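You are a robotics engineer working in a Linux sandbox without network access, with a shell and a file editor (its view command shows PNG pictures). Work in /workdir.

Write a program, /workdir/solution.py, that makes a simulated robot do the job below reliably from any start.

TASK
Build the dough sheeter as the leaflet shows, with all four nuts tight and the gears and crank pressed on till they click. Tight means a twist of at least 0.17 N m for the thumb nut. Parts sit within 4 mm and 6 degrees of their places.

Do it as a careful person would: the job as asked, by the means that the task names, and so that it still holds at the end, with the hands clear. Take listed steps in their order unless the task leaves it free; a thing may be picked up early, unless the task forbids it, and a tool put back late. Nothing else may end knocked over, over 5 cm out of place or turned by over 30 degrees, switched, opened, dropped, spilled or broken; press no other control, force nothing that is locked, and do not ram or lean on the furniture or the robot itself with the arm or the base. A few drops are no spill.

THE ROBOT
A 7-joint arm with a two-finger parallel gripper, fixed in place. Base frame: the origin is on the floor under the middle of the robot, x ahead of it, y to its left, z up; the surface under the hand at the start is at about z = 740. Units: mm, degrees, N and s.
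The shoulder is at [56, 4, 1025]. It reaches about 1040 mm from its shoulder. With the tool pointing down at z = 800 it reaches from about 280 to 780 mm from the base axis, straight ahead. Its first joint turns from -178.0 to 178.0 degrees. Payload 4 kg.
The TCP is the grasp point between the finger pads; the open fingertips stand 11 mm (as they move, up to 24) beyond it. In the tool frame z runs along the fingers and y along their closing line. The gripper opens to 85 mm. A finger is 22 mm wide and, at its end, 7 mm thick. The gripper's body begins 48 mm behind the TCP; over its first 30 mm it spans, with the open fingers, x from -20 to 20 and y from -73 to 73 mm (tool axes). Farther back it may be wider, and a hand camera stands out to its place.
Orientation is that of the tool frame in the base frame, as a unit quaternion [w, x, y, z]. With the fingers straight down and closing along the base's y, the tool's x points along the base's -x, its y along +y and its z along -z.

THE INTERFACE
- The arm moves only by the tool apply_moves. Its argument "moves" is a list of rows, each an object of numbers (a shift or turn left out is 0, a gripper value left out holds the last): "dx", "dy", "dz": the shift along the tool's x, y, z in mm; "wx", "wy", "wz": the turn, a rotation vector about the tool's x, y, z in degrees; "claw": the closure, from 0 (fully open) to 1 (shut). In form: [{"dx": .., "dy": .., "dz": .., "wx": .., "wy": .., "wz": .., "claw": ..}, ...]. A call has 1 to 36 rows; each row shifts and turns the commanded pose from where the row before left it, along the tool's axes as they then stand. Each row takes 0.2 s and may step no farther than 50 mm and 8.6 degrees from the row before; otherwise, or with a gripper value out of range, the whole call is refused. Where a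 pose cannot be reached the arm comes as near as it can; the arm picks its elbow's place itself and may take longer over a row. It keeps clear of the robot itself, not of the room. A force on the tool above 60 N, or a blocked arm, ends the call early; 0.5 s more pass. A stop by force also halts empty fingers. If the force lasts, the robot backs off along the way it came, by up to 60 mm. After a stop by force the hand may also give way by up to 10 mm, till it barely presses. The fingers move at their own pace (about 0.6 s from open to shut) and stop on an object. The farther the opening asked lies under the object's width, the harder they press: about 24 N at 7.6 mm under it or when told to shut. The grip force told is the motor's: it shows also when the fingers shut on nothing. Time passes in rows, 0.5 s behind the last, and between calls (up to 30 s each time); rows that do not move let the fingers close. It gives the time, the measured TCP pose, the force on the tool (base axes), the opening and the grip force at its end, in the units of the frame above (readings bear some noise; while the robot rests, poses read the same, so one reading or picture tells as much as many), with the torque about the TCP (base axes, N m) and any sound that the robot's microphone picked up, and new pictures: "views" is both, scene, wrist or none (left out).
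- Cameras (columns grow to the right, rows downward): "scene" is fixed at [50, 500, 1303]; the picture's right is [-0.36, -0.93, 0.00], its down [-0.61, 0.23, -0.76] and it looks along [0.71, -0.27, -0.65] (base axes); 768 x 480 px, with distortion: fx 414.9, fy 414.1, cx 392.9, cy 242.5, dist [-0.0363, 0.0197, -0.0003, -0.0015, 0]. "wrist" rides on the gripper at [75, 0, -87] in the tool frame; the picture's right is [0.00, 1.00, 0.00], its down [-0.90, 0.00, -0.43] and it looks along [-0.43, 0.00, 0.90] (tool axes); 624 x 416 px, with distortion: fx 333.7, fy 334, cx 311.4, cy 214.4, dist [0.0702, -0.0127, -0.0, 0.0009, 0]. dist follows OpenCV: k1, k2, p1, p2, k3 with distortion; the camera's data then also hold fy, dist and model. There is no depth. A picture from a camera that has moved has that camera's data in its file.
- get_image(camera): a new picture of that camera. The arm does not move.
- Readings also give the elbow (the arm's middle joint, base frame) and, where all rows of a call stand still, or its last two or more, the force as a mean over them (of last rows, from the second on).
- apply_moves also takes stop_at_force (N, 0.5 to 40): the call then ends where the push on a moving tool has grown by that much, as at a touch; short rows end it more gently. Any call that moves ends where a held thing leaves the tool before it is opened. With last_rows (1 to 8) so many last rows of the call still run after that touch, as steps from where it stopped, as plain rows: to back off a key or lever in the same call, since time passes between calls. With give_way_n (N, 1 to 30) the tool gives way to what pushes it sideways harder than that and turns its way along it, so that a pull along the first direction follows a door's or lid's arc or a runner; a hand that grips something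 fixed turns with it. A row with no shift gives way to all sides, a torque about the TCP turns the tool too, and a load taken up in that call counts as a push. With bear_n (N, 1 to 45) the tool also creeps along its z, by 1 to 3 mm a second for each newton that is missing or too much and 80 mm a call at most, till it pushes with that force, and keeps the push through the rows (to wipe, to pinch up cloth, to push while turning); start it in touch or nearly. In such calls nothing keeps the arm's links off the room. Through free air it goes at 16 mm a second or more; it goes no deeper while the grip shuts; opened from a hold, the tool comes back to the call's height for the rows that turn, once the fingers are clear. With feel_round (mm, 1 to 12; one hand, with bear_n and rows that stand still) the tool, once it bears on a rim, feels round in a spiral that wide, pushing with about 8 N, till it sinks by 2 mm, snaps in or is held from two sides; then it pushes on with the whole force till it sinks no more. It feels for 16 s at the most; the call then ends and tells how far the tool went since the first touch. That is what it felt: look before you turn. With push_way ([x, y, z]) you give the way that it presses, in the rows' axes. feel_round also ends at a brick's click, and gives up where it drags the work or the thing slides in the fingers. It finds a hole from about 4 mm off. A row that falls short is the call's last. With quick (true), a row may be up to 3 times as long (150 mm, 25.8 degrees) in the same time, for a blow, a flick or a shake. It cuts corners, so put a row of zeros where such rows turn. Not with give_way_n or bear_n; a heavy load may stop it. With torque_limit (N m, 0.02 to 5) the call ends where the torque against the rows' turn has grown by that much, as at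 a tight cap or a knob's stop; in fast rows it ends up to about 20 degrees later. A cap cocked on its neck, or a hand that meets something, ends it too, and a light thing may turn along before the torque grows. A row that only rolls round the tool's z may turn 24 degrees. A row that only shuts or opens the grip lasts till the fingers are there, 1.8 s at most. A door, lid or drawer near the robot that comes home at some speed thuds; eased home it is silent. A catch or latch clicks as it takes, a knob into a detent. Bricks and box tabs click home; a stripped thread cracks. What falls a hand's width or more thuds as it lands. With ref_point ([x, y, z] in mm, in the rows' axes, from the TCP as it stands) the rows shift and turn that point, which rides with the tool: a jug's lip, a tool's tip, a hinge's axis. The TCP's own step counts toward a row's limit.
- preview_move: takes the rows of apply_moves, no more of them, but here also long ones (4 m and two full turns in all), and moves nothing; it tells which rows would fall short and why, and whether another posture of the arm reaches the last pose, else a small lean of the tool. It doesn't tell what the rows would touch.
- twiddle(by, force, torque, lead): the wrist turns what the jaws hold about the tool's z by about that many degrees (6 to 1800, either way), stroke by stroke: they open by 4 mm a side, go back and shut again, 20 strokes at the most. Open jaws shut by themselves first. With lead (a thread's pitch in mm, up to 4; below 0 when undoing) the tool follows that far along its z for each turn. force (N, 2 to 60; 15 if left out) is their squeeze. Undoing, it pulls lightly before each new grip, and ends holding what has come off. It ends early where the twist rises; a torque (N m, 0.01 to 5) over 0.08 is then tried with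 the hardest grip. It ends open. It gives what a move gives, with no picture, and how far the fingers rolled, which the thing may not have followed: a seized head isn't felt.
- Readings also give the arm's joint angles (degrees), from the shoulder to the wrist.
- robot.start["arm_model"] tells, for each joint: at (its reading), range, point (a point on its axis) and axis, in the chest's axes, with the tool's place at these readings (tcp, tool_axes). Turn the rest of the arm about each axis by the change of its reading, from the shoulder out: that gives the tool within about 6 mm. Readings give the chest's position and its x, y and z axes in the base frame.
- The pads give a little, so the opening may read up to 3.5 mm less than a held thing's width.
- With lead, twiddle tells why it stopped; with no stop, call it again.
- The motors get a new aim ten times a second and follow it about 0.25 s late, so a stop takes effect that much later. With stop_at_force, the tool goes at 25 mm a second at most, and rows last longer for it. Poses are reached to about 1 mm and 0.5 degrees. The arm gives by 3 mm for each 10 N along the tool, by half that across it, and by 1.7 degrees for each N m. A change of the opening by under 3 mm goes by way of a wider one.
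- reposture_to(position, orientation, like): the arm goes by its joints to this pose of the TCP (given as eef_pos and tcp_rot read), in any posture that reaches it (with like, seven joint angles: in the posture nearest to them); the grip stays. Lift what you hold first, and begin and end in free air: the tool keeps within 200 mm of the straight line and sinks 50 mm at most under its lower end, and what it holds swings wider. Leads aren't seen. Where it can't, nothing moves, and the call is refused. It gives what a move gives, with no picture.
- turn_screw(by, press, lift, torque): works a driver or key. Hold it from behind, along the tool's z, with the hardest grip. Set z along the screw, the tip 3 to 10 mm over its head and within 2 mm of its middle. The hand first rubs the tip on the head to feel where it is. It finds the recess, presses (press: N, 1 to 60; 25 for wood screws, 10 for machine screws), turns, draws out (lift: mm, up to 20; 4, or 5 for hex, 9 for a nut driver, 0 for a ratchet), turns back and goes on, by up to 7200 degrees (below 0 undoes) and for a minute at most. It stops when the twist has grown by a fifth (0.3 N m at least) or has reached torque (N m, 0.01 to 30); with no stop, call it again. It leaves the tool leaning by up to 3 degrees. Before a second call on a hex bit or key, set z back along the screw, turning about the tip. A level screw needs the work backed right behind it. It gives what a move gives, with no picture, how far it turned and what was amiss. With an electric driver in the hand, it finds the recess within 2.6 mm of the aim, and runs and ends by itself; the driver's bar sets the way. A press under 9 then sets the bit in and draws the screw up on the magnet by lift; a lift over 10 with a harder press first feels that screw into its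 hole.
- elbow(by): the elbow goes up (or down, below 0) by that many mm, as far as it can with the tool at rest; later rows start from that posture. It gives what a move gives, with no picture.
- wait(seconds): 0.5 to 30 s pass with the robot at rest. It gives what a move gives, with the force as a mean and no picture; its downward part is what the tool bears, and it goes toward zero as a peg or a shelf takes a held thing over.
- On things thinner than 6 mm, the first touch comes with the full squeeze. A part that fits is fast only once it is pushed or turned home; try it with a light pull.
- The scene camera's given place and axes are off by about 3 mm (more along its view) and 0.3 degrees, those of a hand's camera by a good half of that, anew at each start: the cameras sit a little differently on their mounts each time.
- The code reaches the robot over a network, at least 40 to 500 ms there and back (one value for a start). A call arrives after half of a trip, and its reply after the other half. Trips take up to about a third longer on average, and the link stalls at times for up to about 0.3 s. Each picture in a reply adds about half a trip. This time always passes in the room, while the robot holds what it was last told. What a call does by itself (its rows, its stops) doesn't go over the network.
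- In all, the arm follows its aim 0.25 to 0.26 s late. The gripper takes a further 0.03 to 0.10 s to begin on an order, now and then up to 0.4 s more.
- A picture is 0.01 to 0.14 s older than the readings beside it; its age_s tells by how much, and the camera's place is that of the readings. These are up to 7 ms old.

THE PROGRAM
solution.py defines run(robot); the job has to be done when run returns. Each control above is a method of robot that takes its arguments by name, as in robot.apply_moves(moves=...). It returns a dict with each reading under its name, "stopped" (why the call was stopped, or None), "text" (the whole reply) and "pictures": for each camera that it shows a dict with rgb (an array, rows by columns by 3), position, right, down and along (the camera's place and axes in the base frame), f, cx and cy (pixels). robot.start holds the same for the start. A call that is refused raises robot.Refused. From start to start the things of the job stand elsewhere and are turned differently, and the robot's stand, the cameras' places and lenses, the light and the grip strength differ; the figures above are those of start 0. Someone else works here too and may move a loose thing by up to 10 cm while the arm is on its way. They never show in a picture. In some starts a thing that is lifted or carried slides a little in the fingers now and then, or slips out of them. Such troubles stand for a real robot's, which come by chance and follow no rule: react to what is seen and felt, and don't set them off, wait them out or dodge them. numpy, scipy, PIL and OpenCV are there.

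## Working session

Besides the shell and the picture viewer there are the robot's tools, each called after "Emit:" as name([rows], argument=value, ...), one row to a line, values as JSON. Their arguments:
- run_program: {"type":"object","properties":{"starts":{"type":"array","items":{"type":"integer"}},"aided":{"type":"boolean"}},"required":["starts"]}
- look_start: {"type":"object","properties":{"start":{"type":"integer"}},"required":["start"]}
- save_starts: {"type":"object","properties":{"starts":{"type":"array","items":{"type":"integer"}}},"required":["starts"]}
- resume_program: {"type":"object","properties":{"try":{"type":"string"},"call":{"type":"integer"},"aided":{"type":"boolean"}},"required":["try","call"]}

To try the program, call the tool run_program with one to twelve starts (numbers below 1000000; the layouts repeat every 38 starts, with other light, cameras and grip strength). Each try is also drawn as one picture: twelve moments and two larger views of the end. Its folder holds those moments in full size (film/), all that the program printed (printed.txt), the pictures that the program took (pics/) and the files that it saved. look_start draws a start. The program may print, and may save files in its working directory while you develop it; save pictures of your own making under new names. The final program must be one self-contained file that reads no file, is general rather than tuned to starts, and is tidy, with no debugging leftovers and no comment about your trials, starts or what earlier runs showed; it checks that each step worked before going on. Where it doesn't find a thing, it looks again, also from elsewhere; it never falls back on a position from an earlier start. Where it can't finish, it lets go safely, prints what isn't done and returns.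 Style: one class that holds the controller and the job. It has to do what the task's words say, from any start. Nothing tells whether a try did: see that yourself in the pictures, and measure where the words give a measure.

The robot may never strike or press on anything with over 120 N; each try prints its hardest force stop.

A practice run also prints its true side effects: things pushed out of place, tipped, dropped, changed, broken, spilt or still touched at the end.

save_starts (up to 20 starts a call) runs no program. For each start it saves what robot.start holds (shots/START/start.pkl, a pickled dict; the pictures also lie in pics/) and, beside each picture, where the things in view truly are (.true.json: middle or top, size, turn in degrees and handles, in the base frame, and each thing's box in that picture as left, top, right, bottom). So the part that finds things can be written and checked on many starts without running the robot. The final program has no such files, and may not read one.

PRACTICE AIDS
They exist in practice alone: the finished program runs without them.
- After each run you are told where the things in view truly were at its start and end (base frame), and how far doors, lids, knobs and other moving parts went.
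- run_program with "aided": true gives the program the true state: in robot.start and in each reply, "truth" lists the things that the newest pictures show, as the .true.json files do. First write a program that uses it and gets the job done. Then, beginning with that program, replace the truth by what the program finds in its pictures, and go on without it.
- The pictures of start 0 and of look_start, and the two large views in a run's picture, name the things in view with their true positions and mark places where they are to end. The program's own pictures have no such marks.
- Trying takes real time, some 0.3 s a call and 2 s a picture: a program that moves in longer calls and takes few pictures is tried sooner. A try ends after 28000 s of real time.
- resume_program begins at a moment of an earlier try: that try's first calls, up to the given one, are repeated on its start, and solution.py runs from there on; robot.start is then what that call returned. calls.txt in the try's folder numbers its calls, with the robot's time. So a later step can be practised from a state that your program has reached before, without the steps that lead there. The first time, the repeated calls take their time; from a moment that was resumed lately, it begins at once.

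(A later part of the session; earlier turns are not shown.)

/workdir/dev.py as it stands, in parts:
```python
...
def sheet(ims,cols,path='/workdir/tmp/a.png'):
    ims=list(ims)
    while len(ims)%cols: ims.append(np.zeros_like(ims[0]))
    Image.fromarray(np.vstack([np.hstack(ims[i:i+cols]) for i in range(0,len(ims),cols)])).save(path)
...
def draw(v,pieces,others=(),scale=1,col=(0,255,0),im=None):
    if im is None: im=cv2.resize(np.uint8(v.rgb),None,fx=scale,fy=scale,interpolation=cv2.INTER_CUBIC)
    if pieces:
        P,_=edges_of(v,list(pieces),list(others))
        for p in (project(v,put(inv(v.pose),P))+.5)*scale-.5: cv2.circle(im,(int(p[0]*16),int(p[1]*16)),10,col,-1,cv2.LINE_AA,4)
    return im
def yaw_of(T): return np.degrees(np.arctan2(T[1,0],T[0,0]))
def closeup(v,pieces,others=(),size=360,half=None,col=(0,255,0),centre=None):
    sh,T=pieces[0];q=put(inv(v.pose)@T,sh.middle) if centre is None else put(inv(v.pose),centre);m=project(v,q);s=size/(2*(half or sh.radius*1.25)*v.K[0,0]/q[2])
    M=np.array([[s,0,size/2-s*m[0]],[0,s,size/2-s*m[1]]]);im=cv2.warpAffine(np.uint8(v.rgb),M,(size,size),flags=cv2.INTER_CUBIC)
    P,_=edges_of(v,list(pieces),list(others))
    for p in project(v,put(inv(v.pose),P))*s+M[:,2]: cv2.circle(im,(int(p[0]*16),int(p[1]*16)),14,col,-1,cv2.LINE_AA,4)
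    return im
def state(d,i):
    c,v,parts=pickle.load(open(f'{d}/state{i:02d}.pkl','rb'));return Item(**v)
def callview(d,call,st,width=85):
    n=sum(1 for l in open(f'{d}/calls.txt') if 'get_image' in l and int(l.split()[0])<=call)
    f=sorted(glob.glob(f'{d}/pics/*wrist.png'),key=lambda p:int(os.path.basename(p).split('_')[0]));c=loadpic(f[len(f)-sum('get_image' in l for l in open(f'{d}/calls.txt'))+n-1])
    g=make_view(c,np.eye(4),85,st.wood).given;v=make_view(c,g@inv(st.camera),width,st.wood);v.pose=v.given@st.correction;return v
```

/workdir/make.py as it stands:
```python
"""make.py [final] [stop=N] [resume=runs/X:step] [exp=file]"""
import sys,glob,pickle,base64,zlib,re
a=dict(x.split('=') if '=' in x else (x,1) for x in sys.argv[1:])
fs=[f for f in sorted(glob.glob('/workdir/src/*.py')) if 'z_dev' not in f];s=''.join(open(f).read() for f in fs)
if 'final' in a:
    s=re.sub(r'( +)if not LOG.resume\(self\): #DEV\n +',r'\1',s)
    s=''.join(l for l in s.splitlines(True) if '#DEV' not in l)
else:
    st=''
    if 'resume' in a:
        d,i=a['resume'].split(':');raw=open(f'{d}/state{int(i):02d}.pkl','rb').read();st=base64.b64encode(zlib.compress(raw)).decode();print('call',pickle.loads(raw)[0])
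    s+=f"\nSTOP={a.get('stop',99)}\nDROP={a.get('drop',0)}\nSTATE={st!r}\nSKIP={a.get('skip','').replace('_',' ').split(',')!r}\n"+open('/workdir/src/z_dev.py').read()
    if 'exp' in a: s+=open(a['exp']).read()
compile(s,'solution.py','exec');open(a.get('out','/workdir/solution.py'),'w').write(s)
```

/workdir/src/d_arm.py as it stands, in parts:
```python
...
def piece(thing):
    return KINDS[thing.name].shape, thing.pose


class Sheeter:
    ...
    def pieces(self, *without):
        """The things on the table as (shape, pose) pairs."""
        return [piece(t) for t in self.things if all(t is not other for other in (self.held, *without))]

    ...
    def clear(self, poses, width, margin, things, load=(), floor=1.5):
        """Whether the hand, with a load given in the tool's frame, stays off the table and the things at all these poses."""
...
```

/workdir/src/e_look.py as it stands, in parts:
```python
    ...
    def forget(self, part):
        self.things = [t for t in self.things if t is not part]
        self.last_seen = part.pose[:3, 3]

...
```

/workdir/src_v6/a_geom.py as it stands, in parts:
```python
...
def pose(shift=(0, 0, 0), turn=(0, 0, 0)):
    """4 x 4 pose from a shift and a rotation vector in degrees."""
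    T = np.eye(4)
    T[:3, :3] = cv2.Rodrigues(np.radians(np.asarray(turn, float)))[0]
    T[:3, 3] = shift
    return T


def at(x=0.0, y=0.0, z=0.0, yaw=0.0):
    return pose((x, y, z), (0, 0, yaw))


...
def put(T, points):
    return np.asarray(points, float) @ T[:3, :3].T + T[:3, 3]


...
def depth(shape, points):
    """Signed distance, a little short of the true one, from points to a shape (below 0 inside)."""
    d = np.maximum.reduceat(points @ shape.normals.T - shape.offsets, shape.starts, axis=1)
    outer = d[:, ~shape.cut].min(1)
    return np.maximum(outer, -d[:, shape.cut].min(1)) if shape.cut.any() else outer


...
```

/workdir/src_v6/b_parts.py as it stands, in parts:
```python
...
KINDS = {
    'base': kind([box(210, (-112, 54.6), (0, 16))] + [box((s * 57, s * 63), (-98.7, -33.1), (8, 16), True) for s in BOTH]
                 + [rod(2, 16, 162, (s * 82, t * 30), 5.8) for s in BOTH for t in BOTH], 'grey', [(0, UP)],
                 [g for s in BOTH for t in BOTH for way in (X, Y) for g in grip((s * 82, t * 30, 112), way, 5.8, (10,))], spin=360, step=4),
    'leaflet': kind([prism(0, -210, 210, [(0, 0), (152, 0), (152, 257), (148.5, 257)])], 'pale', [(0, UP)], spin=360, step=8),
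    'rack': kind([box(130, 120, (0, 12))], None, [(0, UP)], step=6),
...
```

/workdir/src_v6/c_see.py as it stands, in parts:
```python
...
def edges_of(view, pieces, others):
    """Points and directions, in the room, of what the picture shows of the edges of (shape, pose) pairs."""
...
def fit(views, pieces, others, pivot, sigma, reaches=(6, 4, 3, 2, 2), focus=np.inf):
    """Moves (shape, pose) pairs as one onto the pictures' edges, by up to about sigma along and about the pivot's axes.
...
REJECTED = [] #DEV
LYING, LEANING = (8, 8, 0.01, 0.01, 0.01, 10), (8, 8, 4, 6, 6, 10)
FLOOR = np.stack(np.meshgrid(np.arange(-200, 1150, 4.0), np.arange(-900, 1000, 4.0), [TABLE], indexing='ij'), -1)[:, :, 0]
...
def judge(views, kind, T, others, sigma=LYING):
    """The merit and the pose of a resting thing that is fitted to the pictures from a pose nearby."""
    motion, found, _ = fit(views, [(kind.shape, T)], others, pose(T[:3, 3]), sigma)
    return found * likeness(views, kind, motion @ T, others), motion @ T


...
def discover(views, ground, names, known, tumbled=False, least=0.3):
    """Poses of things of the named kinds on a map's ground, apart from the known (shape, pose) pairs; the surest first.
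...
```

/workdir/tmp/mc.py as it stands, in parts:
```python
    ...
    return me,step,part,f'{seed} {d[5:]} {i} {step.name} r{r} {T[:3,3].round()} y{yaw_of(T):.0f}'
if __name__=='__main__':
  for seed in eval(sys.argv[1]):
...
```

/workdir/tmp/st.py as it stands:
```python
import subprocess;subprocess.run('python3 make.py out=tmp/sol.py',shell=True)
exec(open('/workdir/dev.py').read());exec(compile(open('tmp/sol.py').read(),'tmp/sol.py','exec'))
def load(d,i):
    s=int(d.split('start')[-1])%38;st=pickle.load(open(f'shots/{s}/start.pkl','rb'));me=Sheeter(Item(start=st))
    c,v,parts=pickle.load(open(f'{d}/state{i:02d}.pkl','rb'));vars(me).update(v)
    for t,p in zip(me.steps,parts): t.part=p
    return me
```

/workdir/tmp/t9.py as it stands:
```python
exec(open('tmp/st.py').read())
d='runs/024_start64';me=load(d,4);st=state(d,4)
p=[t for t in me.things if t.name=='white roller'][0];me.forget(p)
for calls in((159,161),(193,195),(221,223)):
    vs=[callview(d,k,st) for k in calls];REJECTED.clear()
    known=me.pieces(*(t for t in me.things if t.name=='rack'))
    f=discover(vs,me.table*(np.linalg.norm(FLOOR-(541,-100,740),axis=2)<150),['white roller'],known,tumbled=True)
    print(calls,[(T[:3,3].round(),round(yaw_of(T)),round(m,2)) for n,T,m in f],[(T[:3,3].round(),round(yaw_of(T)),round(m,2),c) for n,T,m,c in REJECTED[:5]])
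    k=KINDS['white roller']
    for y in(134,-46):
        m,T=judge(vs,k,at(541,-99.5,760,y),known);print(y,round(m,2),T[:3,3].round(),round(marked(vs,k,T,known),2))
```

Emit:
run_program(starts=[61,0,7,9,33,36], aided=true)

```text
start 61: the program ran to its end; ended at 11 s after 3 calls; force stops 0; side effects: none; picture: runs/025_start61/film.png
truly, at the start (base frame, mm): sheeter base middle [448.0, 118.0, 821.0], turned -6.0 degrees; slotted cheek middle [479.0, 244.0, 800.0], turned -93.0 degrees; cap bar middle [585.0, 526.0, 748.0], turned -6.0 degrees; low bronze bearing middle [354.0, 422.0, 750.0], turned -50.0 degrees; gap block middle [317.0, 273.0, 761.0], turned 149.0 degrees; top bearing middle [438.0, 667.0, 757.0], turned -148.0 degrees; slotted cheek middle [538.0, 377.0, 800.0], turned -80.0 degrees; cap bar middle [491.0, 594.0, 748.0], turned 67.0 degrees; low bronze bearing middle [445.0, 333.0, 750.0], turned -61.0 degrees; gap block middle [299.0, 343.0, 761.0], turned 60.0 degrees; top bearing middle [265.0, 218.0, 757.0], turned -86.0 degrees; white roller middle [460.0, -138.0, 766.0], turned -180.0 degrees; steel roller middle [532.0, -145.0, 766.0], turned 180.0 degrees; feed bridge middle [286.0, -232.0, 785.0], turned -26.0 degrees; thumb nut middle [296.0, 450.0, 748.0], turned 166.0 degrees; thumb nut middle [478.0, 505.0, 748.0], turned 176.0 degrees
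truly, at the end (base frame, mm): sheeter base middle [448.0, 118.0, 821.0], turned -6.0 degrees; slotted cheek middle [479.0, 244.0, 800.0], turned -93.0 degrees; cap bar middle [585.0, 526.0, 748.0], turned -6.0 degrees; low bronze bearing middle [354.0, 422.0, 750.0], turned -50.0 degrees; gap block middle [317.0, 273.0, 761.0], turned 149.0 degrees; top bearing middle [438.0, 667.0, 757.0], turned -148.0 degrees; slotted cheek middle [538.0, 377.0, 800.0], turned -80.0 degrees; cap bar middle [491.0, 594.0, 748.0], turned 67.0 degrees; low bronze bearing middle [445.0, 333.0, 750.0], turned -61.0 degrees; gap block middle [299.0, 343.0, 761.0], turned 60.0 degrees; top bearing middle [265.0, 218.0, 757.0], turned -86.0 degrees; white roller middle [460.0, -138.0, 766.0], turned -180.0 degrees; steel roller middle [532.0, -145.0, 766.0], turned 180.0 degrees; feed bridge middle [286.0, -232.0, 785.0], turned -26.0 degrees; thumb nut middle [296.0, 450.0, 748.0], turned 166.0 degrees; thumb nut middle [478.0, 505.0, 748.0], turned 176.0 degrees
q0 [ 34.  14. -10.  82.   2.  84. 136.]
q1 [41. 19.  0. 74.  0. 87. 90.] 1
q2 [-68.  40.  30.  56. -41. 100. 116.] 2
step -1 real 5

start 0: the program ran to its end; ended at 12 s after 2 calls; force stops 0; side effects: none; picture: runs/025_start0/film.png
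truly, at the start (base frame, mm): sheeter base middle [604.0, 107.0, 821.0], turned -94.0 degrees; slotted cheek middle [624.0, 306.0, 800.0], turned -57.0 degrees; cap bar middle [725.0, 499.0, 748.0], turned -107.0 degrees; low bronze bearing middle [407.0, 404.0, 750.0], turned 159.0 degrees; gap block middle [329.0, 82.0, 761.0], turned 30.0 degrees; top bearing middle [382.0, 476.0, 757.0], turned 146.0 degrees; slotted cheek middle [545.0, 401.0, 800.0], turned -81.0 degrees; cap bar middle [377.0, 559.0, 748.0], turned 123.0 degrees; low bronze bearing middle [393.0, 112.0, 750.0], turned 118.0 degrees; gap block middle [476.0, 185.0, 761.0], turned -36.0 degrees; top bearing middle [500.0, 585.0, 757.0], turned 158.0 degrees; white roller middle [560.0, -188.0, 766.0], turned -180.0 degrees; steel roller middle [632.0, -195.0, 766.0], turned 180.0 degrees; feed bridge middle [400.0, -209.0, 785.0], turned -144.0 degrees; thumb nut middle [674.0, 428.0, 748.0], turned 178.0 degrees; thumb nut middle [557.0, 472.0, 748.0], turned -9.0 degrees
truly, at the end (base frame, mm): sheeter base middle [604.0, 107.0, 821.0], turned -94.0 degrees; slotted cheek middle [624.0, 306.0, 800.0], turned -57.0 degrees; cap bar middle [725.0, 499.0, 748.0], turned -107.0 degrees; low bronze bearing middle [407.0, 404.0, 750.0], turned 159.0 degrees; gap block middle [329.0, 82.0, 761.0], turned 30.0 degrees; top bearing middle [382.0, 476.0, 757.0], turned 146.0 degrees; slotted cheek middle [545.0, 401.0, 800.0], turned -81.0 degrees; cap bar middle [377.0, 559.0, 748.0], turned 123.0 degrees; low bronze bearing middle [393.0, 112.0, 750.0], turned 118.0 degrees; gap block middle [476.0, 185.0, 761.0], turned -36.0 degrees; top bearing middle [500.0, 585.0, 757.0], turned 158.0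 degrees; white roller middle [560.0, -188.0, 766.0], turned -180.0 degrees; steel roller middle [632.0, -195.0, 766.0], turned 180.0 degrees; feed bridge middle [400.0, -209.0, 785.0], turned -144.0 degrees; thumb nut middle [674.0, 428.0, 748.0], turned 178.0 degrees; thumb nut middle [557.0, 472.0, 748.0], turned -9.0 degrees
q0 [-137.  -40.  -78.   92.  -39.   97. -122.]
q1 [-10.  19.   0.  74.  -0.  87. -90.] 1
q2 [-95.  42. -34.  54.  -4.  91.  94.] 2
step -1 real 8

start 7: the program ran to its end; ended at 11 s after 2 calls; force stops 0; side effects: none; picture: runs/025_start7/film.png
truly, at the start (base frame, mm): sheeter base middle [501.0, 22.0, 821.0], turned -102.0 degrees; slotted cheek middle [649.0, 216.0, 800.0], turned -74.0 degrees; cap bar middle [399.0, 199.0, 748.0], turned 100.0 degrees; low bronze bearing middle [570.0, 295.0, 750.0], turned -77.0 degrees; gap block middle [475.0, 302.0, 761.0], turned 21.0 degrees; top bearing middle [420.0, 513.0, 757.0], turned -158.0 degrees; slotted cheek middle [544.0, 233.0, 800.0], turned -63.0 degrees; cap bar middle [544.0, 389.0, 748.0], turned -72.0 degrees; low bronze bearing middle [317.0, 514.0, 750.0], turned 134.0 degrees; gap block middle [447.0, 410.0, 761.0], turned -147.0 degrees; top bearing middle [703.0, 144.0, 757.0], turned 8.0 degrees; white roller middle [560.0, -288.0, 766.0], turned -180.0 degrees; steel roller middle [632.0, -295.0, 766.0], turned 180.0 degrees; feed bridge middle [413.0, -339.0, 785.0], turned 129.0 degrees; thumb nut middle [363.0, 323.0, 748.0], turned 96.0 degrees; thumb nut middle [671.0, 533.0, 748.0], turned 48.0 degrees
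truly, at the end (base frame, mm): sheeter base middle [501.0, 22.0, 821.0], turned -102.0 degrees; slotted cheek middle [649.0, 216.0, 800.0], turned -74.0 degrees; cap bar middle [399.0, 199.0, 748.0], turned 100.0 degrees; low bronze bearing middle [570.0, 295.0, 750.0], turned -77.0 degrees; gap block middle [475.0, 302.0, 761.0], turned 21.0 degrees; top bearing middle [420.0, 513.0, 757.0], turned -158.0 degrees; slotted cheek middle [544.0, 233.0, 800.0], turned -63.0 degrees; cap bar middle [544.0, 389.0, 748.0], turned -72.0 degrees; low bronze bearing middle [317.0, 514.0, 750.0], turned 134.0 degrees; gap block middle [447.0, 410.0, 761.0], turned -147.0 degrees; top bearing middle [703.0, 144.0, 757.0], turned 8.0 degrees; white roller middle [560.0, -288.0, 766.0], turned -180.0 degrees; steel roller middle [632.0, -295.0, 766.0], turned 180.0 degrees; feed bridge middle [413.0, -339.0, 785.0], turned 129.0 degrees; thumb nut middle [363.0, 323.0, 748.0], turned 96.0 degrees; thumb nut middle [671.0, 533.0, 748.0], turned 48.0 degrees
q0 [120. -45.  79.  91.  44.  97. 142.]
q1 [-80.  38.   1.  55. -25.  94. 107.] 1
q2 [-80.  38.   1.  55. -25.  94. 106.] 2
step -1 real 6

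start 9: the program ran to its end; ended at 6 s after 2 calls; force stops 0; side effects: none; picture: runs/025_start9/film.png
truly, at the start (base frame, mm): sheeter base middle [450.0, 168.0, 821.0], turned -115.0 degrees; slotted cheek middle [627.0, 328.0, 800.0], turned -98.0 degrees; cap bar middle [415.0, 445.0, 748.0], turned -175.0 degrees; low bronze bearing middle [324.0, 424.0, 750.0], turned 108.0 degrees; gap block middle [624.0, 397.0, 761.0], turned 45.0 degrees; top bearing middle [429.0, 641.0, 757.0], turned -17.0 degrees; slotted cheek middle [488.0, 467.0, 800.0], turned -111.0 degrees; cap bar middle [618.0, 653.0, 748.0], turned -139.0 degrees; low bronze bearing middle [535.0, 371.0, 750.0], turned 77.0 degrees; gap block middle [450.0, 537.0, 761.0], turned 126.0 degrees; top bearing middle [548.0, 550.0, 757.0], turned 132.0 degrees; white roller middle [510.0, -138.0, 766.0], turned -180.0 degrees; steel roller middle [582.0, -145.0, 766.0], turned 180.0 degrees; feed bridge middle [715.0, -165.0, 785.0], turned 62.0 degrees; thumb nut middle [437.0, 702.0, 748.0], turned -54.0 degrees; thumb nut middle [366.0, 529.0, 748.0], turned 23.0 degrees
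truly, at the end (base frame, mm): sheeter base middle [450.0, 168.0, 821.0], turned -115.0 degrees; slotted cheek middle [627.0, 328.0, 800.0], turned -98.0 degrees; cap bar middle [415.0, 445.0, 748.0], turned -175.0 degrees; low bronze bearing middle [324.0, 424.0, 750.0], turned 108.0 degrees; gap block middle [624.0, 397.0, 761.0], turned 45.0 degrees; top bearing middle [429.0, 641.0, 757.0], turned -17.0 degrees; slotted cheek middle [488.0, 467.0, 800.0], turned -111.0 degrees; cap bar middle [618.0, 653.0, 748.0], turned -139.0 degrees; low bronze bearing middle [535.0, 371.0, 750.0], turned 77.0 degrees; gap block middle [450.0, 537.0, 761.0], turned 126.0 degrees; top bearing middle [548.0, 550.0, 757.0], turned 132.0 degrees; white roller middle [510.0, -138.0, 766.0], turned -180.0 degrees; steel roller middle [582.0, -145.0, 766.0], turned 180.0 degrees; feed bridge middle [715.0, -165.0, 785.0], turned 62.0 degrees; thumb nut middle [437.0, 702.0, 748.0], turned -54.0 degrees; thumb nut middle [366.0, 529.0, 748.0], turned 23.0 degrees
q0 [-46.  39. -92.  85.  40.  95. 137.]
q1 [-81.  38.  -1.  55. -24.  94. 106.] 1
q2 [-81.  38.  -1.  55. -24.  94. 106.] 2
step -1 real 3

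start 33: the program ran to its end; ended at 10 s after 2 calls; force stops 0; side effects: none; picture: runs/025_start33/film.png
truly, at the start (base frame, mm): sheeter base middle [629.0, 86.0, 821.0], turned 88.0 degrees; slotted cheek middle [733.0, 276.0, 800.0], turned -119.0 degrees; cap bar middle [697.0, 641.0, 748.0], turned 123.0 degrees; low bronze bearing middle [506.0, 374.0, 750.0], turned -11.0 degrees; gap block middle [433.0, 300.0, 761.0], turned 165.0 degrees; top bearing middle [458.0, 170.0, 757.0], turned 122.0 degrees; slotted cheek middle [588.0, 303.0, 800.0], turned -74.0 degrees; cap bar middle [668.0, 362.0, 748.0], turned 102.0 degrees; low bronze bearing middle [471.0, 37.0, 750.0], turned -18.0 degrees; gap block middle [486.0, 690.0, 761.0], turned -57.0 degrees; top bearing middle [392.0, 214.0, 757.0], turned 166.0 degrees; white roller middle [610.0, -188.0, 766.0], turned -180.0 degrees; steel roller middle [682.0, -195.0, 766.0], turned 180.0 degrees; feed bridge middle [495.0, -273.0, 785.0], turned 138.0 degrees; thumb nut middle [472.0, 242.0, 748.0], turned 38.0 degrees; thumb nut middle [537.0, 461.0, 748.0], turned -138.0 degrees
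truly, at the end (base frame, mm): sheeter base middle [629.0, 86.0, 821.0], turned 88.0 degrees; slotted cheek middle [733.0, 276.0, 800.0], turned -119.0 degrees; cap bar middle [697.0, 641.0, 748.0], turned 123.0 degrees; low bronze bearing middle [506.0, 374.0, 750.0], turned -11.0 degrees; gap block middle [433.0, 300.0, 761.0], turned 165.0 degrees; top bearing middle [458.0, 170.0, 757.0], turned 122.0 degrees; slotted cheek middle [588.0, 303.0, 800.0], turned -74.0 degrees; cap bar middle [668.0, 362.0, 748.0], turned 102.0 degrees; low bronze bearing middle [471.0, 37.0, 750.0], turned -18.0 degrees; gap block middle [486.0, 690.0, 761.0], turned -57.0 degrees; top bearing middle [392.0, 214.0, 757.0], turned 166.0 degrees; white roller middle [610.0, -188.0, 766.0], turned -180.0 degrees; steel roller middle [682.0, -195.0, 766.0], turned 180.0 degrees; feed bridge middle [495.0, -273.0, 785.0], turned 138.0 degrees; thumb nut middle [472.0, 242.0, 748.0], turned 38.0 degrees; thumb nut middle [537.0, 461.0, 748.0], turned -138.0 degrees
q0 [-48.  49. -98.  93.  49.  94. 130.]
q1 [-1. 19. -1. 74.  0. 87. 90.] 1
q2 [-74.  38.  15.  56. -33.  96. 112.] 2
step -1 real 6

start 36: the program ran to its end; ended at 7 s after 2 calls; force stops 0; side effects: none; picture: runs/025_start36/film.png
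truly, at the start (base frame, mm): sheeter base middle [503.0, 104.0, 821.0], turned -149.0 degrees; slotted cheek middle [436.0, 320.0, 800.0], turned -85.0 degrees; cap bar middle [411.0, 455.0, 748.0], turned -46.0 degrees; low bronze bearing middle [646.0, 627.0, 750.0], turned 21.0 degrees; gap block middle [501.0, 527.0, 761.0], turned -77.0 degrees; top bearing middle [333.0, 165.0, 757.0], turned -13.0 degrees; slotted cheek middle [605.0, 387.0, 800.0], turned -114.0 degrees; cap bar middle [634.0, 519.0, 748.0], turned -119.0 degrees; low bronze bearing middle [329.0, 477.0, 750.0], turned -169.0 degrees; gap block middle [383.0, 672.0, 761.0], turned 164.0 degrees; top bearing middle [305.0, 98.0, 757.0], turned -32.0 degrees; white roller middle [510.0, -188.0, 766.0], turned -180.0 degrees; steel roller middle [582.0, -195.0, 766.0], turned 180.0 degrees; feed bridge middle [377.0, -207.0, 785.0], turned -112.0 degrees; thumb nut middle [307.0, 564.0, 748.0], turned 168.0 degrees; thumb nut middle [384.0, 570.0, 748.0], turned 149.0 degrees
truly, at the end (base frame, mm): sheeter base middle [503.0, 104.0, 821.0], turned -149.0 degrees; slotted cheek middle [436.0, 320.0, 800.0], turned -85.0 degrees; cap bar middle [411.0, 455.0, 748.0], turned -46.0 degrees; low bronze bearing middle [646.0, 627.0, 750.0], turned 21.0 degrees; gap block middle [501.0, 527.0, 761.0], turned -77.0 degrees; top bearing middle [333.0, 165.0, 757.0], turned -13.0 degrees; slotted cheek middle [605.0, 387.0, 800.0], turned -114.0 degrees; cap bar middle [634.0, 519.0, 748.0], turned -119.0 degrees; low bronze bearing middle [329.0, 477.0, 750.0], turned -169.0 degrees; gap block middle [383.0, 672.0, 761.0], turned 164.0 degrees; top bearing middle [305.0, 98.0, 757.0], turned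 -32.0 degrees; white roller middle [510.0, -188.0, 766.0], turned -180.0 degrees; steel roller middle [582.0, -195.0, 766.0], turned 180.0 degrees; feed bridge middle [377.0, -207.0, 785.0], turned -112.0 degrees; thumb nut middle [307.0, 564.0, 748.0], turned 168.0 degrees; thumb nut middle [384.0, 570.0, 748.0], turned 149.0 degrees
q0 [-45.  42. -95.  87.  42.  95. 134.]
q1 [-81.  38.  -2.  55. -24.  94. 106.] 1
q2 [-81.  38.  -2.  55. -24.  94. 106.] 2
step -1 real 5
```

```bash
cd /workdir && export OMP_NUM_THREADS=1 && python3 make.py && time python3 tmp/t9.py; grep -n "white roller\|TROUBLE\|TESTDROP" runs/024_start64/log.txt | cut -c1-220 | head -40
```

```text
(159, 161) [] [(array([ 541., -100.,  760.]), -46, np.float64(0.68), True), (array([ 541., -100.,  760.]), 134, np.float64(0.47), True), (array([541., -97., 766.]), -47, np.float64(0.33), True), (array([ 559., -119.,  760.]), 135, np.float64(0.27), True), (array([ 539., -101.,  760.]), 138, np.float64(0.25), True)]
134 0.7 [ 541. -100.  760.] 0.67
-46 0.72 [ 541. -100.  760.] 0.94
(193, 195) [] [(array([540., -99., 760.]), -46, np.float64(0.58), True), (array([540., -99., 760.]), -46, np.float64(0.58), True), (array([541., -99., 761.]), -46, np.float64(0.58), True), (array([541., -99., 760.]), -46, np.float64(0.58), True), (array([540., -99., 760.]), -46, np.float64(0.57), True)]
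134 0.64 [540. -99. 760.] 0.67
-46 0.67 [540. -99. 760.] 0.97
(221, 223) [(array([541., -99., 760.]), 134, np.float64(0.38))] [(array([541., -99., 760.]), -46, np.float64(0.58), True), (array([541., -99., 760.]), -46, np.float64(0.58), True), (array([541., -99., 760.]), -46, np.float64(0.57), True), (array([541., -99., 760.]), -46, np.float64(0.57), True), (array([541., -99., 760.]), -46, np.float64(0.57), True)]
134 0.65 [541. -99. 760.] 0.67
-46 0.67 [541. -99. 760.] 0.97
19:[31 66s 69r] found white roller:[ 610. -230.  766.]:[-0.  0.  1.]:0.69 steel roller:[ 681. -229.  766.]:[-0.  0.  1.]:0.62
21:[33 73s 79r] found feed bridge:[ 450. -369.  785.]:[-0. -0.  1.]:0.72 cheek:[721. 249. 800.]:[ 0. -0.  1.]:0.71 white roller:[ 610. -230.  766.]:[-0.  0.  1.]:0.66 steel roller:[ 681. -229.  766.]:[-0.  0.  1.]:0.59 c
91:[78 183s 201r] TROUBLE the bronze bearing slipped out
109:[94 221s 235r] TROUBLE the bronze bearing slipped out
179:[142 335s 353r] STEP 4 white roller
181:[145 346s 362r] again white roller [-0.46 -0.36] 0.16 merit [0.68 0.44]
182:[145 346s 362r] grasp white roller [-22.75 595.55  63.78   0.     0.   -67.29] opening 56 [-0.    0.   13.18]
188:[150 356s 370r] TESTDROP 8 27
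194:[155 369s 381r] check white roller -1.0 found 0.18 0.00 of 139
197:[157 373s 384r] check white roller 0.4 found 0.15 0.00 of 288
198:[157 373s 384r] TROUBLE the white roller is not in its place
201:[161 383s 391r] truth white roller:[547.0, -105.0, 760.0]:y44.0:t90
202:[161 383s 392r] truth white roller:[547.0, -105.0, 760.0]:y44.0:t90
215:[185 424s 431r] truth white roller:[547.0, -105.0, 760.0]:y44.0:t90
216:[185 424s 433r] truth white roller:[547.0, -105.0, 760.0]:y44.0:t90
221:[191 446s 448r] truth white roller:[547.0, -105.0, 760.0]:y44.0:t90
222:[191 446s 449r] found white roller:[ 542. -100.  766.]:[ 0. -0.  1.]:0.43
225:[195 457s 458r] truth white roller:[547.0, -105.0, 760.0]:y44.0:t90
226:[195 457s 459r] found white roller:[ 542. -100.  766.]:[ 0. -0.  1.]:0.43
239:[219 505s 501r] truth white roller:[547.0, -105.0, 760.0]:y44.0:t90
240:[219 505s 504r] found white roller:[ 541. -100.  766.]:[-0.  0.  1.]:0.33
243:[223 518s 518r] found white roller:[541. -99. 760.]:[-0.01 -0.4   0.92]:0.38
246:[225 529s 524r] again white roller [ 0.54 -0.17] -0.23 merit [0.62 0.31]
247:[225 529s 524r] grasp white roller [-25.17 410.74  34.61  21.97  -8.72 159.34] opening 56 [20.    0.   17.18]
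254:[231 540s 530r] TROUBLE the fingers missed the white roller
258:[237 559s 543r] truth white roller:[547.0, -105.0, 760.0]:y44.0:t90
259:[237 559s 545r] truth white roller:[547.0, -105.0, 760.0]:y44.0:t90
272:[261 601s 582r] truth white roller:[547.0, -105.0, 760.0]:y44.0:t90
273:[261 601s 583r] truth white roller:[547.0, -105.0, 760.0]:y44.0:t90
278:[267 621s 598r] truth white roller:[547.0, -105.0, 760.0]:y44.0:t90
279:[267 621s 599r] truth white roller:[547.0, -105.0, 760.0]:y44.0:t90
290:[287 662s 633r] truth white roller:[547.0, -105.0, 760.0]:y44.0:t90
291:[287 662s 639r] truth white roller:[547.0, -105.0, 760.0]:y44.0:t90
296:[293 684s 656r] truth white roller:[547.0, -105.0, 760.0]:y44.0:t90
297:[293 684s 658r] truth white roller:[547.0, -105.0, 760.0]:y44.0:t90
298:[293 684s 660r] TROUBLE no white roller is in sight
302:[298 699s 670r] truth white roller:[547.0, -105.0, 760.0]:y44.0:t90
303:[298 699s 674r] found white roller:[ 540. -101.  766.]:[0. 0. 1.]:0.39
306:[302 710s 683r] truth white roller:[547.0, -105.0, 760.0]:y44.0:t90
307:[302 710s 684r] found white roller:[ 540. -101.  766.]:[0. 0. 1.]:0.39
real	0m6.454s
user	0m6.341s
sys	0m0.129s
```

```bash
cd /workdir && export OMP_NUM_THREADS=1 && cat > tmp/t10.py <<'EOF'
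exec(open('tmp/st.py').read())
d='runs/024_start64';me=load(d,4);st=state(d,4)
p=[t for t in me.things if t.name=='white roller'][0];me.forget(p)
T=at(541,-99.5,760,-46);sh=KINDS['white roller'].shape
for t in me.things:
    s=(depth(KINDS[t.name].shape,put(inv(t.pose)@T,sh.bulk))<0).mean()
    if s: print(t.name,t.pose[:3,3],yaw_of(t.pose),s)
vs=[callview(d,k,st) for k in (159,161)]
sheet([draw(v,[(sh,T)]+[piece(t) for t in me.things if t.name in('rack','leaflet','base')]) for v in vs],2)
EOF
python3 tmp/t10.py
```

```text
crank [489.86 -64.66 750.3 ] -92.855199976415 0.11333333333333333
```

View /workdir/tmp/a.png

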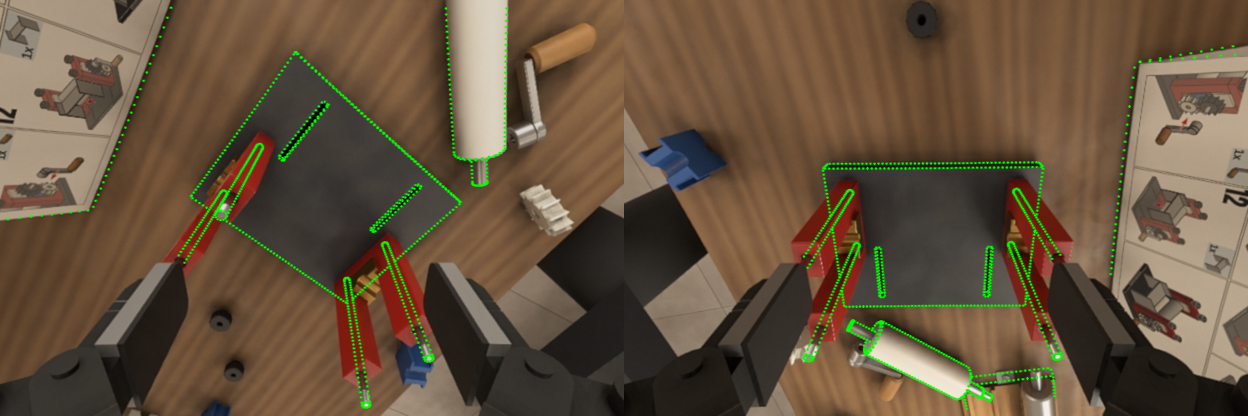

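```bash
cd /workdir && for s in 56 57 60 66; do echo == $s; grep -n "found thumb\|truth.*nut\|TROUBLE\|TESTDROP\|nudge\|STEP 1[2369]" runs/024_start$s/log.txt | awk '/STEP 12/{p=1} /STEP 16/{p=0} p' | cut -c1-170 | awk '{k=$0; sub(/^[^]]*\]/,"",k); if(k!=last) print; last=k}' | head -16; ls runs/024_start$s/*_12_search.pkl | head -3; done
```

```text
== 56
614:[536 1152s 1161r] STEP 12 thumb nut
624:[544 1166s 1174r] TESTDROP 16 22
634:[551 1180s 1187r] TROUBLE the thumb nut is not in its place
637:[555 1191s 1194r] truth thumb nut:[584.0, 125.0, 765.0]:y-132.0:t0 thumb nut:[383.0, 368.0, 748.0]:y-166.0:t0
638:[555 1191s 1200r] found thumb nut:[434. 142. 768.]:[-1.  0.  0.]:0.58
641:[559 1206s 1212r] truth thumb nut:[584.0, 125.0, 765.0]:y-132.0:t0 thumb nut:[383.0, 368.0, 748.0]:y-166.0:t0
642:[559 1206s 1219r] found thumb nut:[430. 130. 768.]:[-1.  0.  0.]:0.52
657:[587 1259s 1265r] truth thumb nut:[584.0, 125.0, 765.0]:y-132.0:t0 thumb nut:[383.0, 368.0, 748.0]:y-166.0:t0
658:[587 1259s 1286r] found thumb nut:[474. 110. 767.]:[-0.74  0.    0.67]:0.45
661:[591 1290s 1304r] found thumb nut:[498.  97. 767.]:[-0.74 -0.    0.67]:0.36
663:[591 1290s 1311r] TROUBLE there is no grip on the thumb nut
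666:[595 1306s 1322r] truth thumb nut:[584.0, 125.0, 765.0]:y-132.0:t0 thumb nut:[383.0, 368.0, 748.0]:y-166.0:t0
667:[595 1306s 1329r] found thumb nut:[476.  65. 768.]:[-1.  0. -0.]:0.55
670:[599 1320s 1339r] found thumb nut:[492.  43. 768.]:[-1.  0.  0.]:0.47
672:[599 1320s 1346r] nudge thumb nut [ -27.24  323.63  -52.35   52.37   -2.52 -124.13] [  9.84 -36.71   0.  ]
683:[611 1356s 1368r] truth thumb nut:[584.0, 125.0, 765.0]:y-132.0:t0 thumb nut:[383.0, 368.0, 748.0]:y-166.0:t0
runs/024_start56/d551_12_search.pkl
runs/024_start56/d591_12_search.pkl
runs/024_start56/d607_12_search.pkl
== 57
697:[561 1242s 1169r] STEP 12 thumb nut
707:[569 1258s 1182r] TESTDROP 12 19
717:[576 1272s 1195r] TROUBLE the thumb nut is not in its place
720:[580 1283s 1204r] truth thumb nut:[500.0, 492.0, 748.0]:y-107.0:t0 thumb nut:[261.0, 461.0, 748.0]:y177.0:t0
721:[580 1283s 1211r] found thumb nut:[616. 210. 768.]:[-1. -0.  0.]:0.48
724:[584 1298s 1222r] found thumb nut:[614. 188. 768.]:[-1. -0.  0.]:0.44
726:[584 1298s 1225r] nudge thumb nut [ 33.8  697.93   5.7  -30.64  20.51 -33.8 ] [-73.   0.   0.]
737:[596 1334s 1246r] truth thumb nut:[500.0, 492.0, 748.0]:y-107.0:t0 thumb nut:[261.0, 461.0, 748.0]:y177.0:t0
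738:[596 1334s 1253r] found thumb nut:[581. 108. 768.]:[-1.  0. -0.]:0.42
741:[600 1348s 1263r] found thumb nut:[610. 135. 768.]:[-1.  0.  0.]:0.43
743:[600 1348s 1267r] TROUBLE there is no grip on the thumb nut
746:[604 1361s 1274r] truth thumb nut:[500.0, 492.0, 748.0]:y-107.0:t0 thumb nut:[261.0, 461.0, 748.0]:y177.0:t0
747:[604 1361s 1279r] found thumb nut:[604. 203. 768.]:[-1.  0. -0.]:0.51
750:[608 1376s 1291r] found thumb nut:[613. 184. 768.]:[-1. -0.  0.]:0.37
752:[608 1376s 1295r] nudge thumb nut [ 45.16 484.65 -54.4  -50.68 -13.43  14.84] [-19.   -32.91   0.  ]
761:[618 1409s 1318r] truth thumb nut:[500.0, 492.0, 748.0]:y-107.0:t0 thumb nut:[261.0, 461.0, 748.0]:y177.0:t0
runs/024_start57/d576_12_search.pkl
runs/024_start57/d592_12_search.pkl
runs/024_start57/d600_12_search.pkl
== 60
398:[291 571s 617r] STEP 12 thumb nut
408:[299 585s 629r] TESTDROP 1 19
418:[306 599s 642r] TROUBLE the thumb nut is not in its place
421:[310 609s 650r] truth thumb nut:[577.0, 331.0, 748.0]:y24.0:t0 thumb nut:[402.0, 637.0, 748.0]:y28.0:t0
422:[310 609s 662r] found thumb nut:[510.  59. 768.]:[-1.  0.  0.]:0.63
425:[314 624s 672r] found thumb nut:[511.  75. 768.]:[-1. -0.  0.]:0.38
427:[314 624s 676r] TROUBLE there is no grip on the thumb nut
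430:[318 637s 685r] truth thumb nut:[577.0, 331.0, 748.0]:y24.0:t0 thumb nut:[402.0, 637.0, 748.0]:y28.0:t0
431:[318 637s 695r] found thumb nut:[420.  59. 768.]:[-1.  0. -0.]:0.40
434:[322 654s 706r] truth thumb nut:[577.0, 331.0, 748.0]:y24.0:t0 thumb nut:[402.0, 637.0, 748.0]:y28.0:t0
435:[322 654s 713r] found thumb nut:[572.  47. 767.]:[-0.74  0.    0.67]:0.39
438:[326 668s 724r] found thumb nut:[554.  28. 768.]:[-1. -0.  0.]:0.63
439:[326 668s 731r] TROUBLE there is no grip on the thumb nut
442:[330 684s 743r] truth thumb nut:[577.0, 331.0, 748.0]:y24.0:t0 thumb nut:[402.0, 637.0, 748.0]:y28.0:t0
443:[330 684s 747r] found thumb nut:[598. 109. 768.]:[-1. -0.  0.]:0.41
446:[334 698s 757r] found thumb nut:[593.  95. 768.]:[-1.  0.  0.]:0.41
runs/024_start60/d306_12_search.pkl
runs/024_start60/d314_12_search.pkl
runs/024_start60/d326_12_search.pkl
== 66
533:[434 819s 871r] STEP 12 thumb nut
542:[441 832s 883r] TESTDROP 5 21
553:[448 845s 895r] TROUBLE the thumb nut is not in its place
556:[452 854s 903r] truth thumb nut:[293.0, 362.0, 748.0]:y-51.0:t0 thumb nut:[564.0, 309.0, 748.0]:y-73.0:t0
557:[452 854s 903r] found thumb nut:[563. 307. 749.]:[-0.  0.  1.]:0.73
561:[457 867s 914r] truth thumb nut:[293.0, 362.0, 748.0]:y-51.0:t0 thumb nut:[564.0, 309.0, 748.0]:y-73.0:t0
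562:[457 867s 919r] found thumb nut:[422.  65. 768.]:[-1. -0.  0.]:0.63
565:[461 881s 929r] found thumb nut:[451.  49. 768.]:[-1. -0. -0.]:0.47
566:[461 881s 940r] TROUBLE there is no grip on the thumb nut
569:[465 901s 953r] truth thumb nut:[293.0, 362.0, 748.0]:y-51.0:t0 thumb nut:[564.0, 309.0, 748.0]:y-73.0:t0
570:[465 901s 961r] found thumb nut:[445.  91. 768.]:[-1. -0.  0.]:0.63
573:[469 915s 971r] found thumb nut:[441. 115. 767.]:[-0.74  0.    0.67]:0.35
575:[469 915s 979r] TROUBLE there is no grip on the thumb nut
578:[473 930s 991r] truth thumb nut:[293.0, 362.0, 748.0]:y-51.0:t0 thumb nut:[564.0, 309.0, 748.0]:y-73.0:t0
579:[473 930s 1002r] found thumb nut:[247.  30. 751.]:[-0.74 -0.    0.67]:0.50
582:[477 950s 1015r] truth thumb nut:[293.0, 362.0, 748.0]:y-51.0:t0 thumb nut:[564.0, 309.0, 748.0]:y-73.0:t0
runs/024_start66/d448_12_search.pkl
runs/024_start66/d461_12_search.pkl
runs/024_start66/d469_12_search.pkl
```

```bash
cd /workdir && export OMP_NUM_THREADS=1 && cat > tmp/t11.py <<'EOF'
exec(open('tmp/st.py').read())
def loadd(d,f):
    me=load(d,int(f.split('_')[1]));c,v,r=pickle.load(open(f'{d}/{f}.pkl','rb'));vars(me).update(v);return me
def imgcalls(d,a,b): return [int(l.split()[0]) for l in open(f'{d}/calls.txt') if 'get_image' in l and a<int(l.split()[0])<=b]
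if __name__=='__main__':
  ims=[]
  for s,f,rng in((56,'d551_12_search',(551,555)),(56,'d551_12_search',(555,559)),(56,'d551_12_search',(559,587)),(57,'d576_12_search',(576,580)),(57,'d576_12_search',(580,584)),(60,'d306_12_search',(306,310)),(60,'d306_12_search',(322,326)),(66,'d448_12_search',(448,452)),(66,'d448_12_search',(457,461))):
    d=f'runs/024_start{s}';me=loadd(d,f);vs=[callview(d,k,me) for k in imgcalls(d,*rng)];REJECTED.clear()
    known=me.pieces(*(t for t in me.things if t.name=='rack'));k=KINDS['thumb nut'];t0=time.time()
    fo=discover(vs,me.table*(np.linalg.norm(FLOOR-me.base.pose[:3,3],axis=2)<260),['thumb nut'],known,tumbled=True)
    print(s,rng,len(vs),round(time.time()-t0))
    c=[(T,m) for n,T,m in fo]+[(T,m) for n,T,m,cl in REJECTED if not cl][:2]
    if s==56: c.append(judge(vs,k,at(584,125,764.5),known)[::-1])
    for T,m in c:
        _,fd,seen=fit(vs,[(k.shape,T)],known,T,LYING,(2,));_,_,al=fit(vs,[(k.shape,T)],[],T,LYING,(2,))
        print('  ',T[:3,3].round(),T[2,:3].round(1),f'm {m:.2f} found {fd:.2f} seen {seen:.0f} of {al:.0f}')
    T=c[0 if s!=56 else -1][0];v=max(vs,key=lambda v:len(edges_of(v,[(k.shape,T)],known)[0]));ims.append(closeup(v,[(k.shape,T)],known,size=260,half=45))
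  sheet(ims,5)
EOF
python3 tmp/t11.py
```

```text
56 (551, 555) 2 10
   [434. 142. 768.] [-1.  0.  0.] m 0.58 found 0.78 seen 21 of 131
   [430. 130. 768.] [-1.  0.  0.] m 0.52 found 0.65 seen 44 of 143
   [431.  93. 765.] [ 0.  0. -1.] m 0.50 found 0.61 seen 11 of 162
   [585. 124. 765.] [0. 0. 1.] m 0.44 found 0.44 seen 102 of 102
56 (555, 559) 2 10
   [248.  58. 750.] [-0.7  0.   0.8] m 0.38 found 0.44 seen 57 of 57
   [585. 124. 765.] [0. 0. 1.] m 0.37 found 0.52 seen 56 of 56
   [469. 127. 767.] [-0.7 -0.   0.7] m 0.36 found 0.39 seen 4 of 105
   [585. 124. 765.] [0. 0. 1.] m 0.48 found 0.52 seen 56 of 56
56 (559, 587) 14 23
   [474. 110. 767.] [-0.7  0.   0.7] m 0.45 found 0.55 seen 9 of 272
   [511.  73. 767.] [-0.7 -0.   0.7] m 0.42 found 0.46 seen 7 of 355
   [455. 128. 767.] [-0.7  0.   0.7] m 0.41 found 0.51 seen 9 of 248
   [585. 124. 765.] [ 0. -0.  1.] m 0.47 found 0.47 seen 271 of 279
57 (576, 580) 2 7
   [616. 210. 768.] [-1. -0.  0.] m 0.48 found 0.59 seen 63 of 112
   [602. 100. 768.] [-1.  0.  0.] m 0.47 found 0.58 seen 46 of 133
   [587. 114. 768.] [-1.  0.  0.] m 0.47 found 0.58 seen 46 of 134
57 (580, 584) 2 8
   [601.  84. 768.] [-1.  0.  0.] m 0.61 found 0.77 seen 21 of 114
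   [614. 188. 768.] [-1. -0.  0.] m 0.44 found 0.55 seen 66 of 112
   [604. 201. 768.] [-1.  0. -0.] m 0.41 found 0.51 seen 46 of 111
60 (306, 310) 2 0
   [576. 332. 749.] [0. 0. 1.] m 0.77 found 0.77 seen 56 of 56
   [243.  42. 751.] [-0.7 -0.   0.7] m 0.21 found 0.21 seen 83 of 83
60 (322, 326) 2 7
   [554.  28. 768.] [-1. -0.  0.] m 0.63 found 0.80 seen 24 of 114
   [532.  46. 768.] [-1. -0.  0.] m 0.63 found 0.79 seen 23 of 114
   [525.  51. 768.] [-1.  0. -0.] m 0.63 found 0.79 seen 23 of 115
66 (448, 452) 2 1
   [562. 307. 749.] [0. 0. 1.] m 0.75 found 0.75 seen 36 of 36
   [240.  60. 751.] [-0.7 -0.   0.7] m 0.43 found 0.43 seen 78 of 79
   [240.   7. 751.] [-0.7  0.   0.7] m 0.27 found 0.34 seen 102 of 102
66 (457, 461) 2 1
   [563. 306. 749.] [0. 0. 1.] m 0.71 found 0.71 seen 47 of 47
   [247. -20. 751.] [-0.7 -0.   0.7] m 0.40 found 0.40 seen 66 of 66
   [234.  92. 751.] [-0.7  0.   0.7] m 0.26 found 0.29 seen 87 of 101
```

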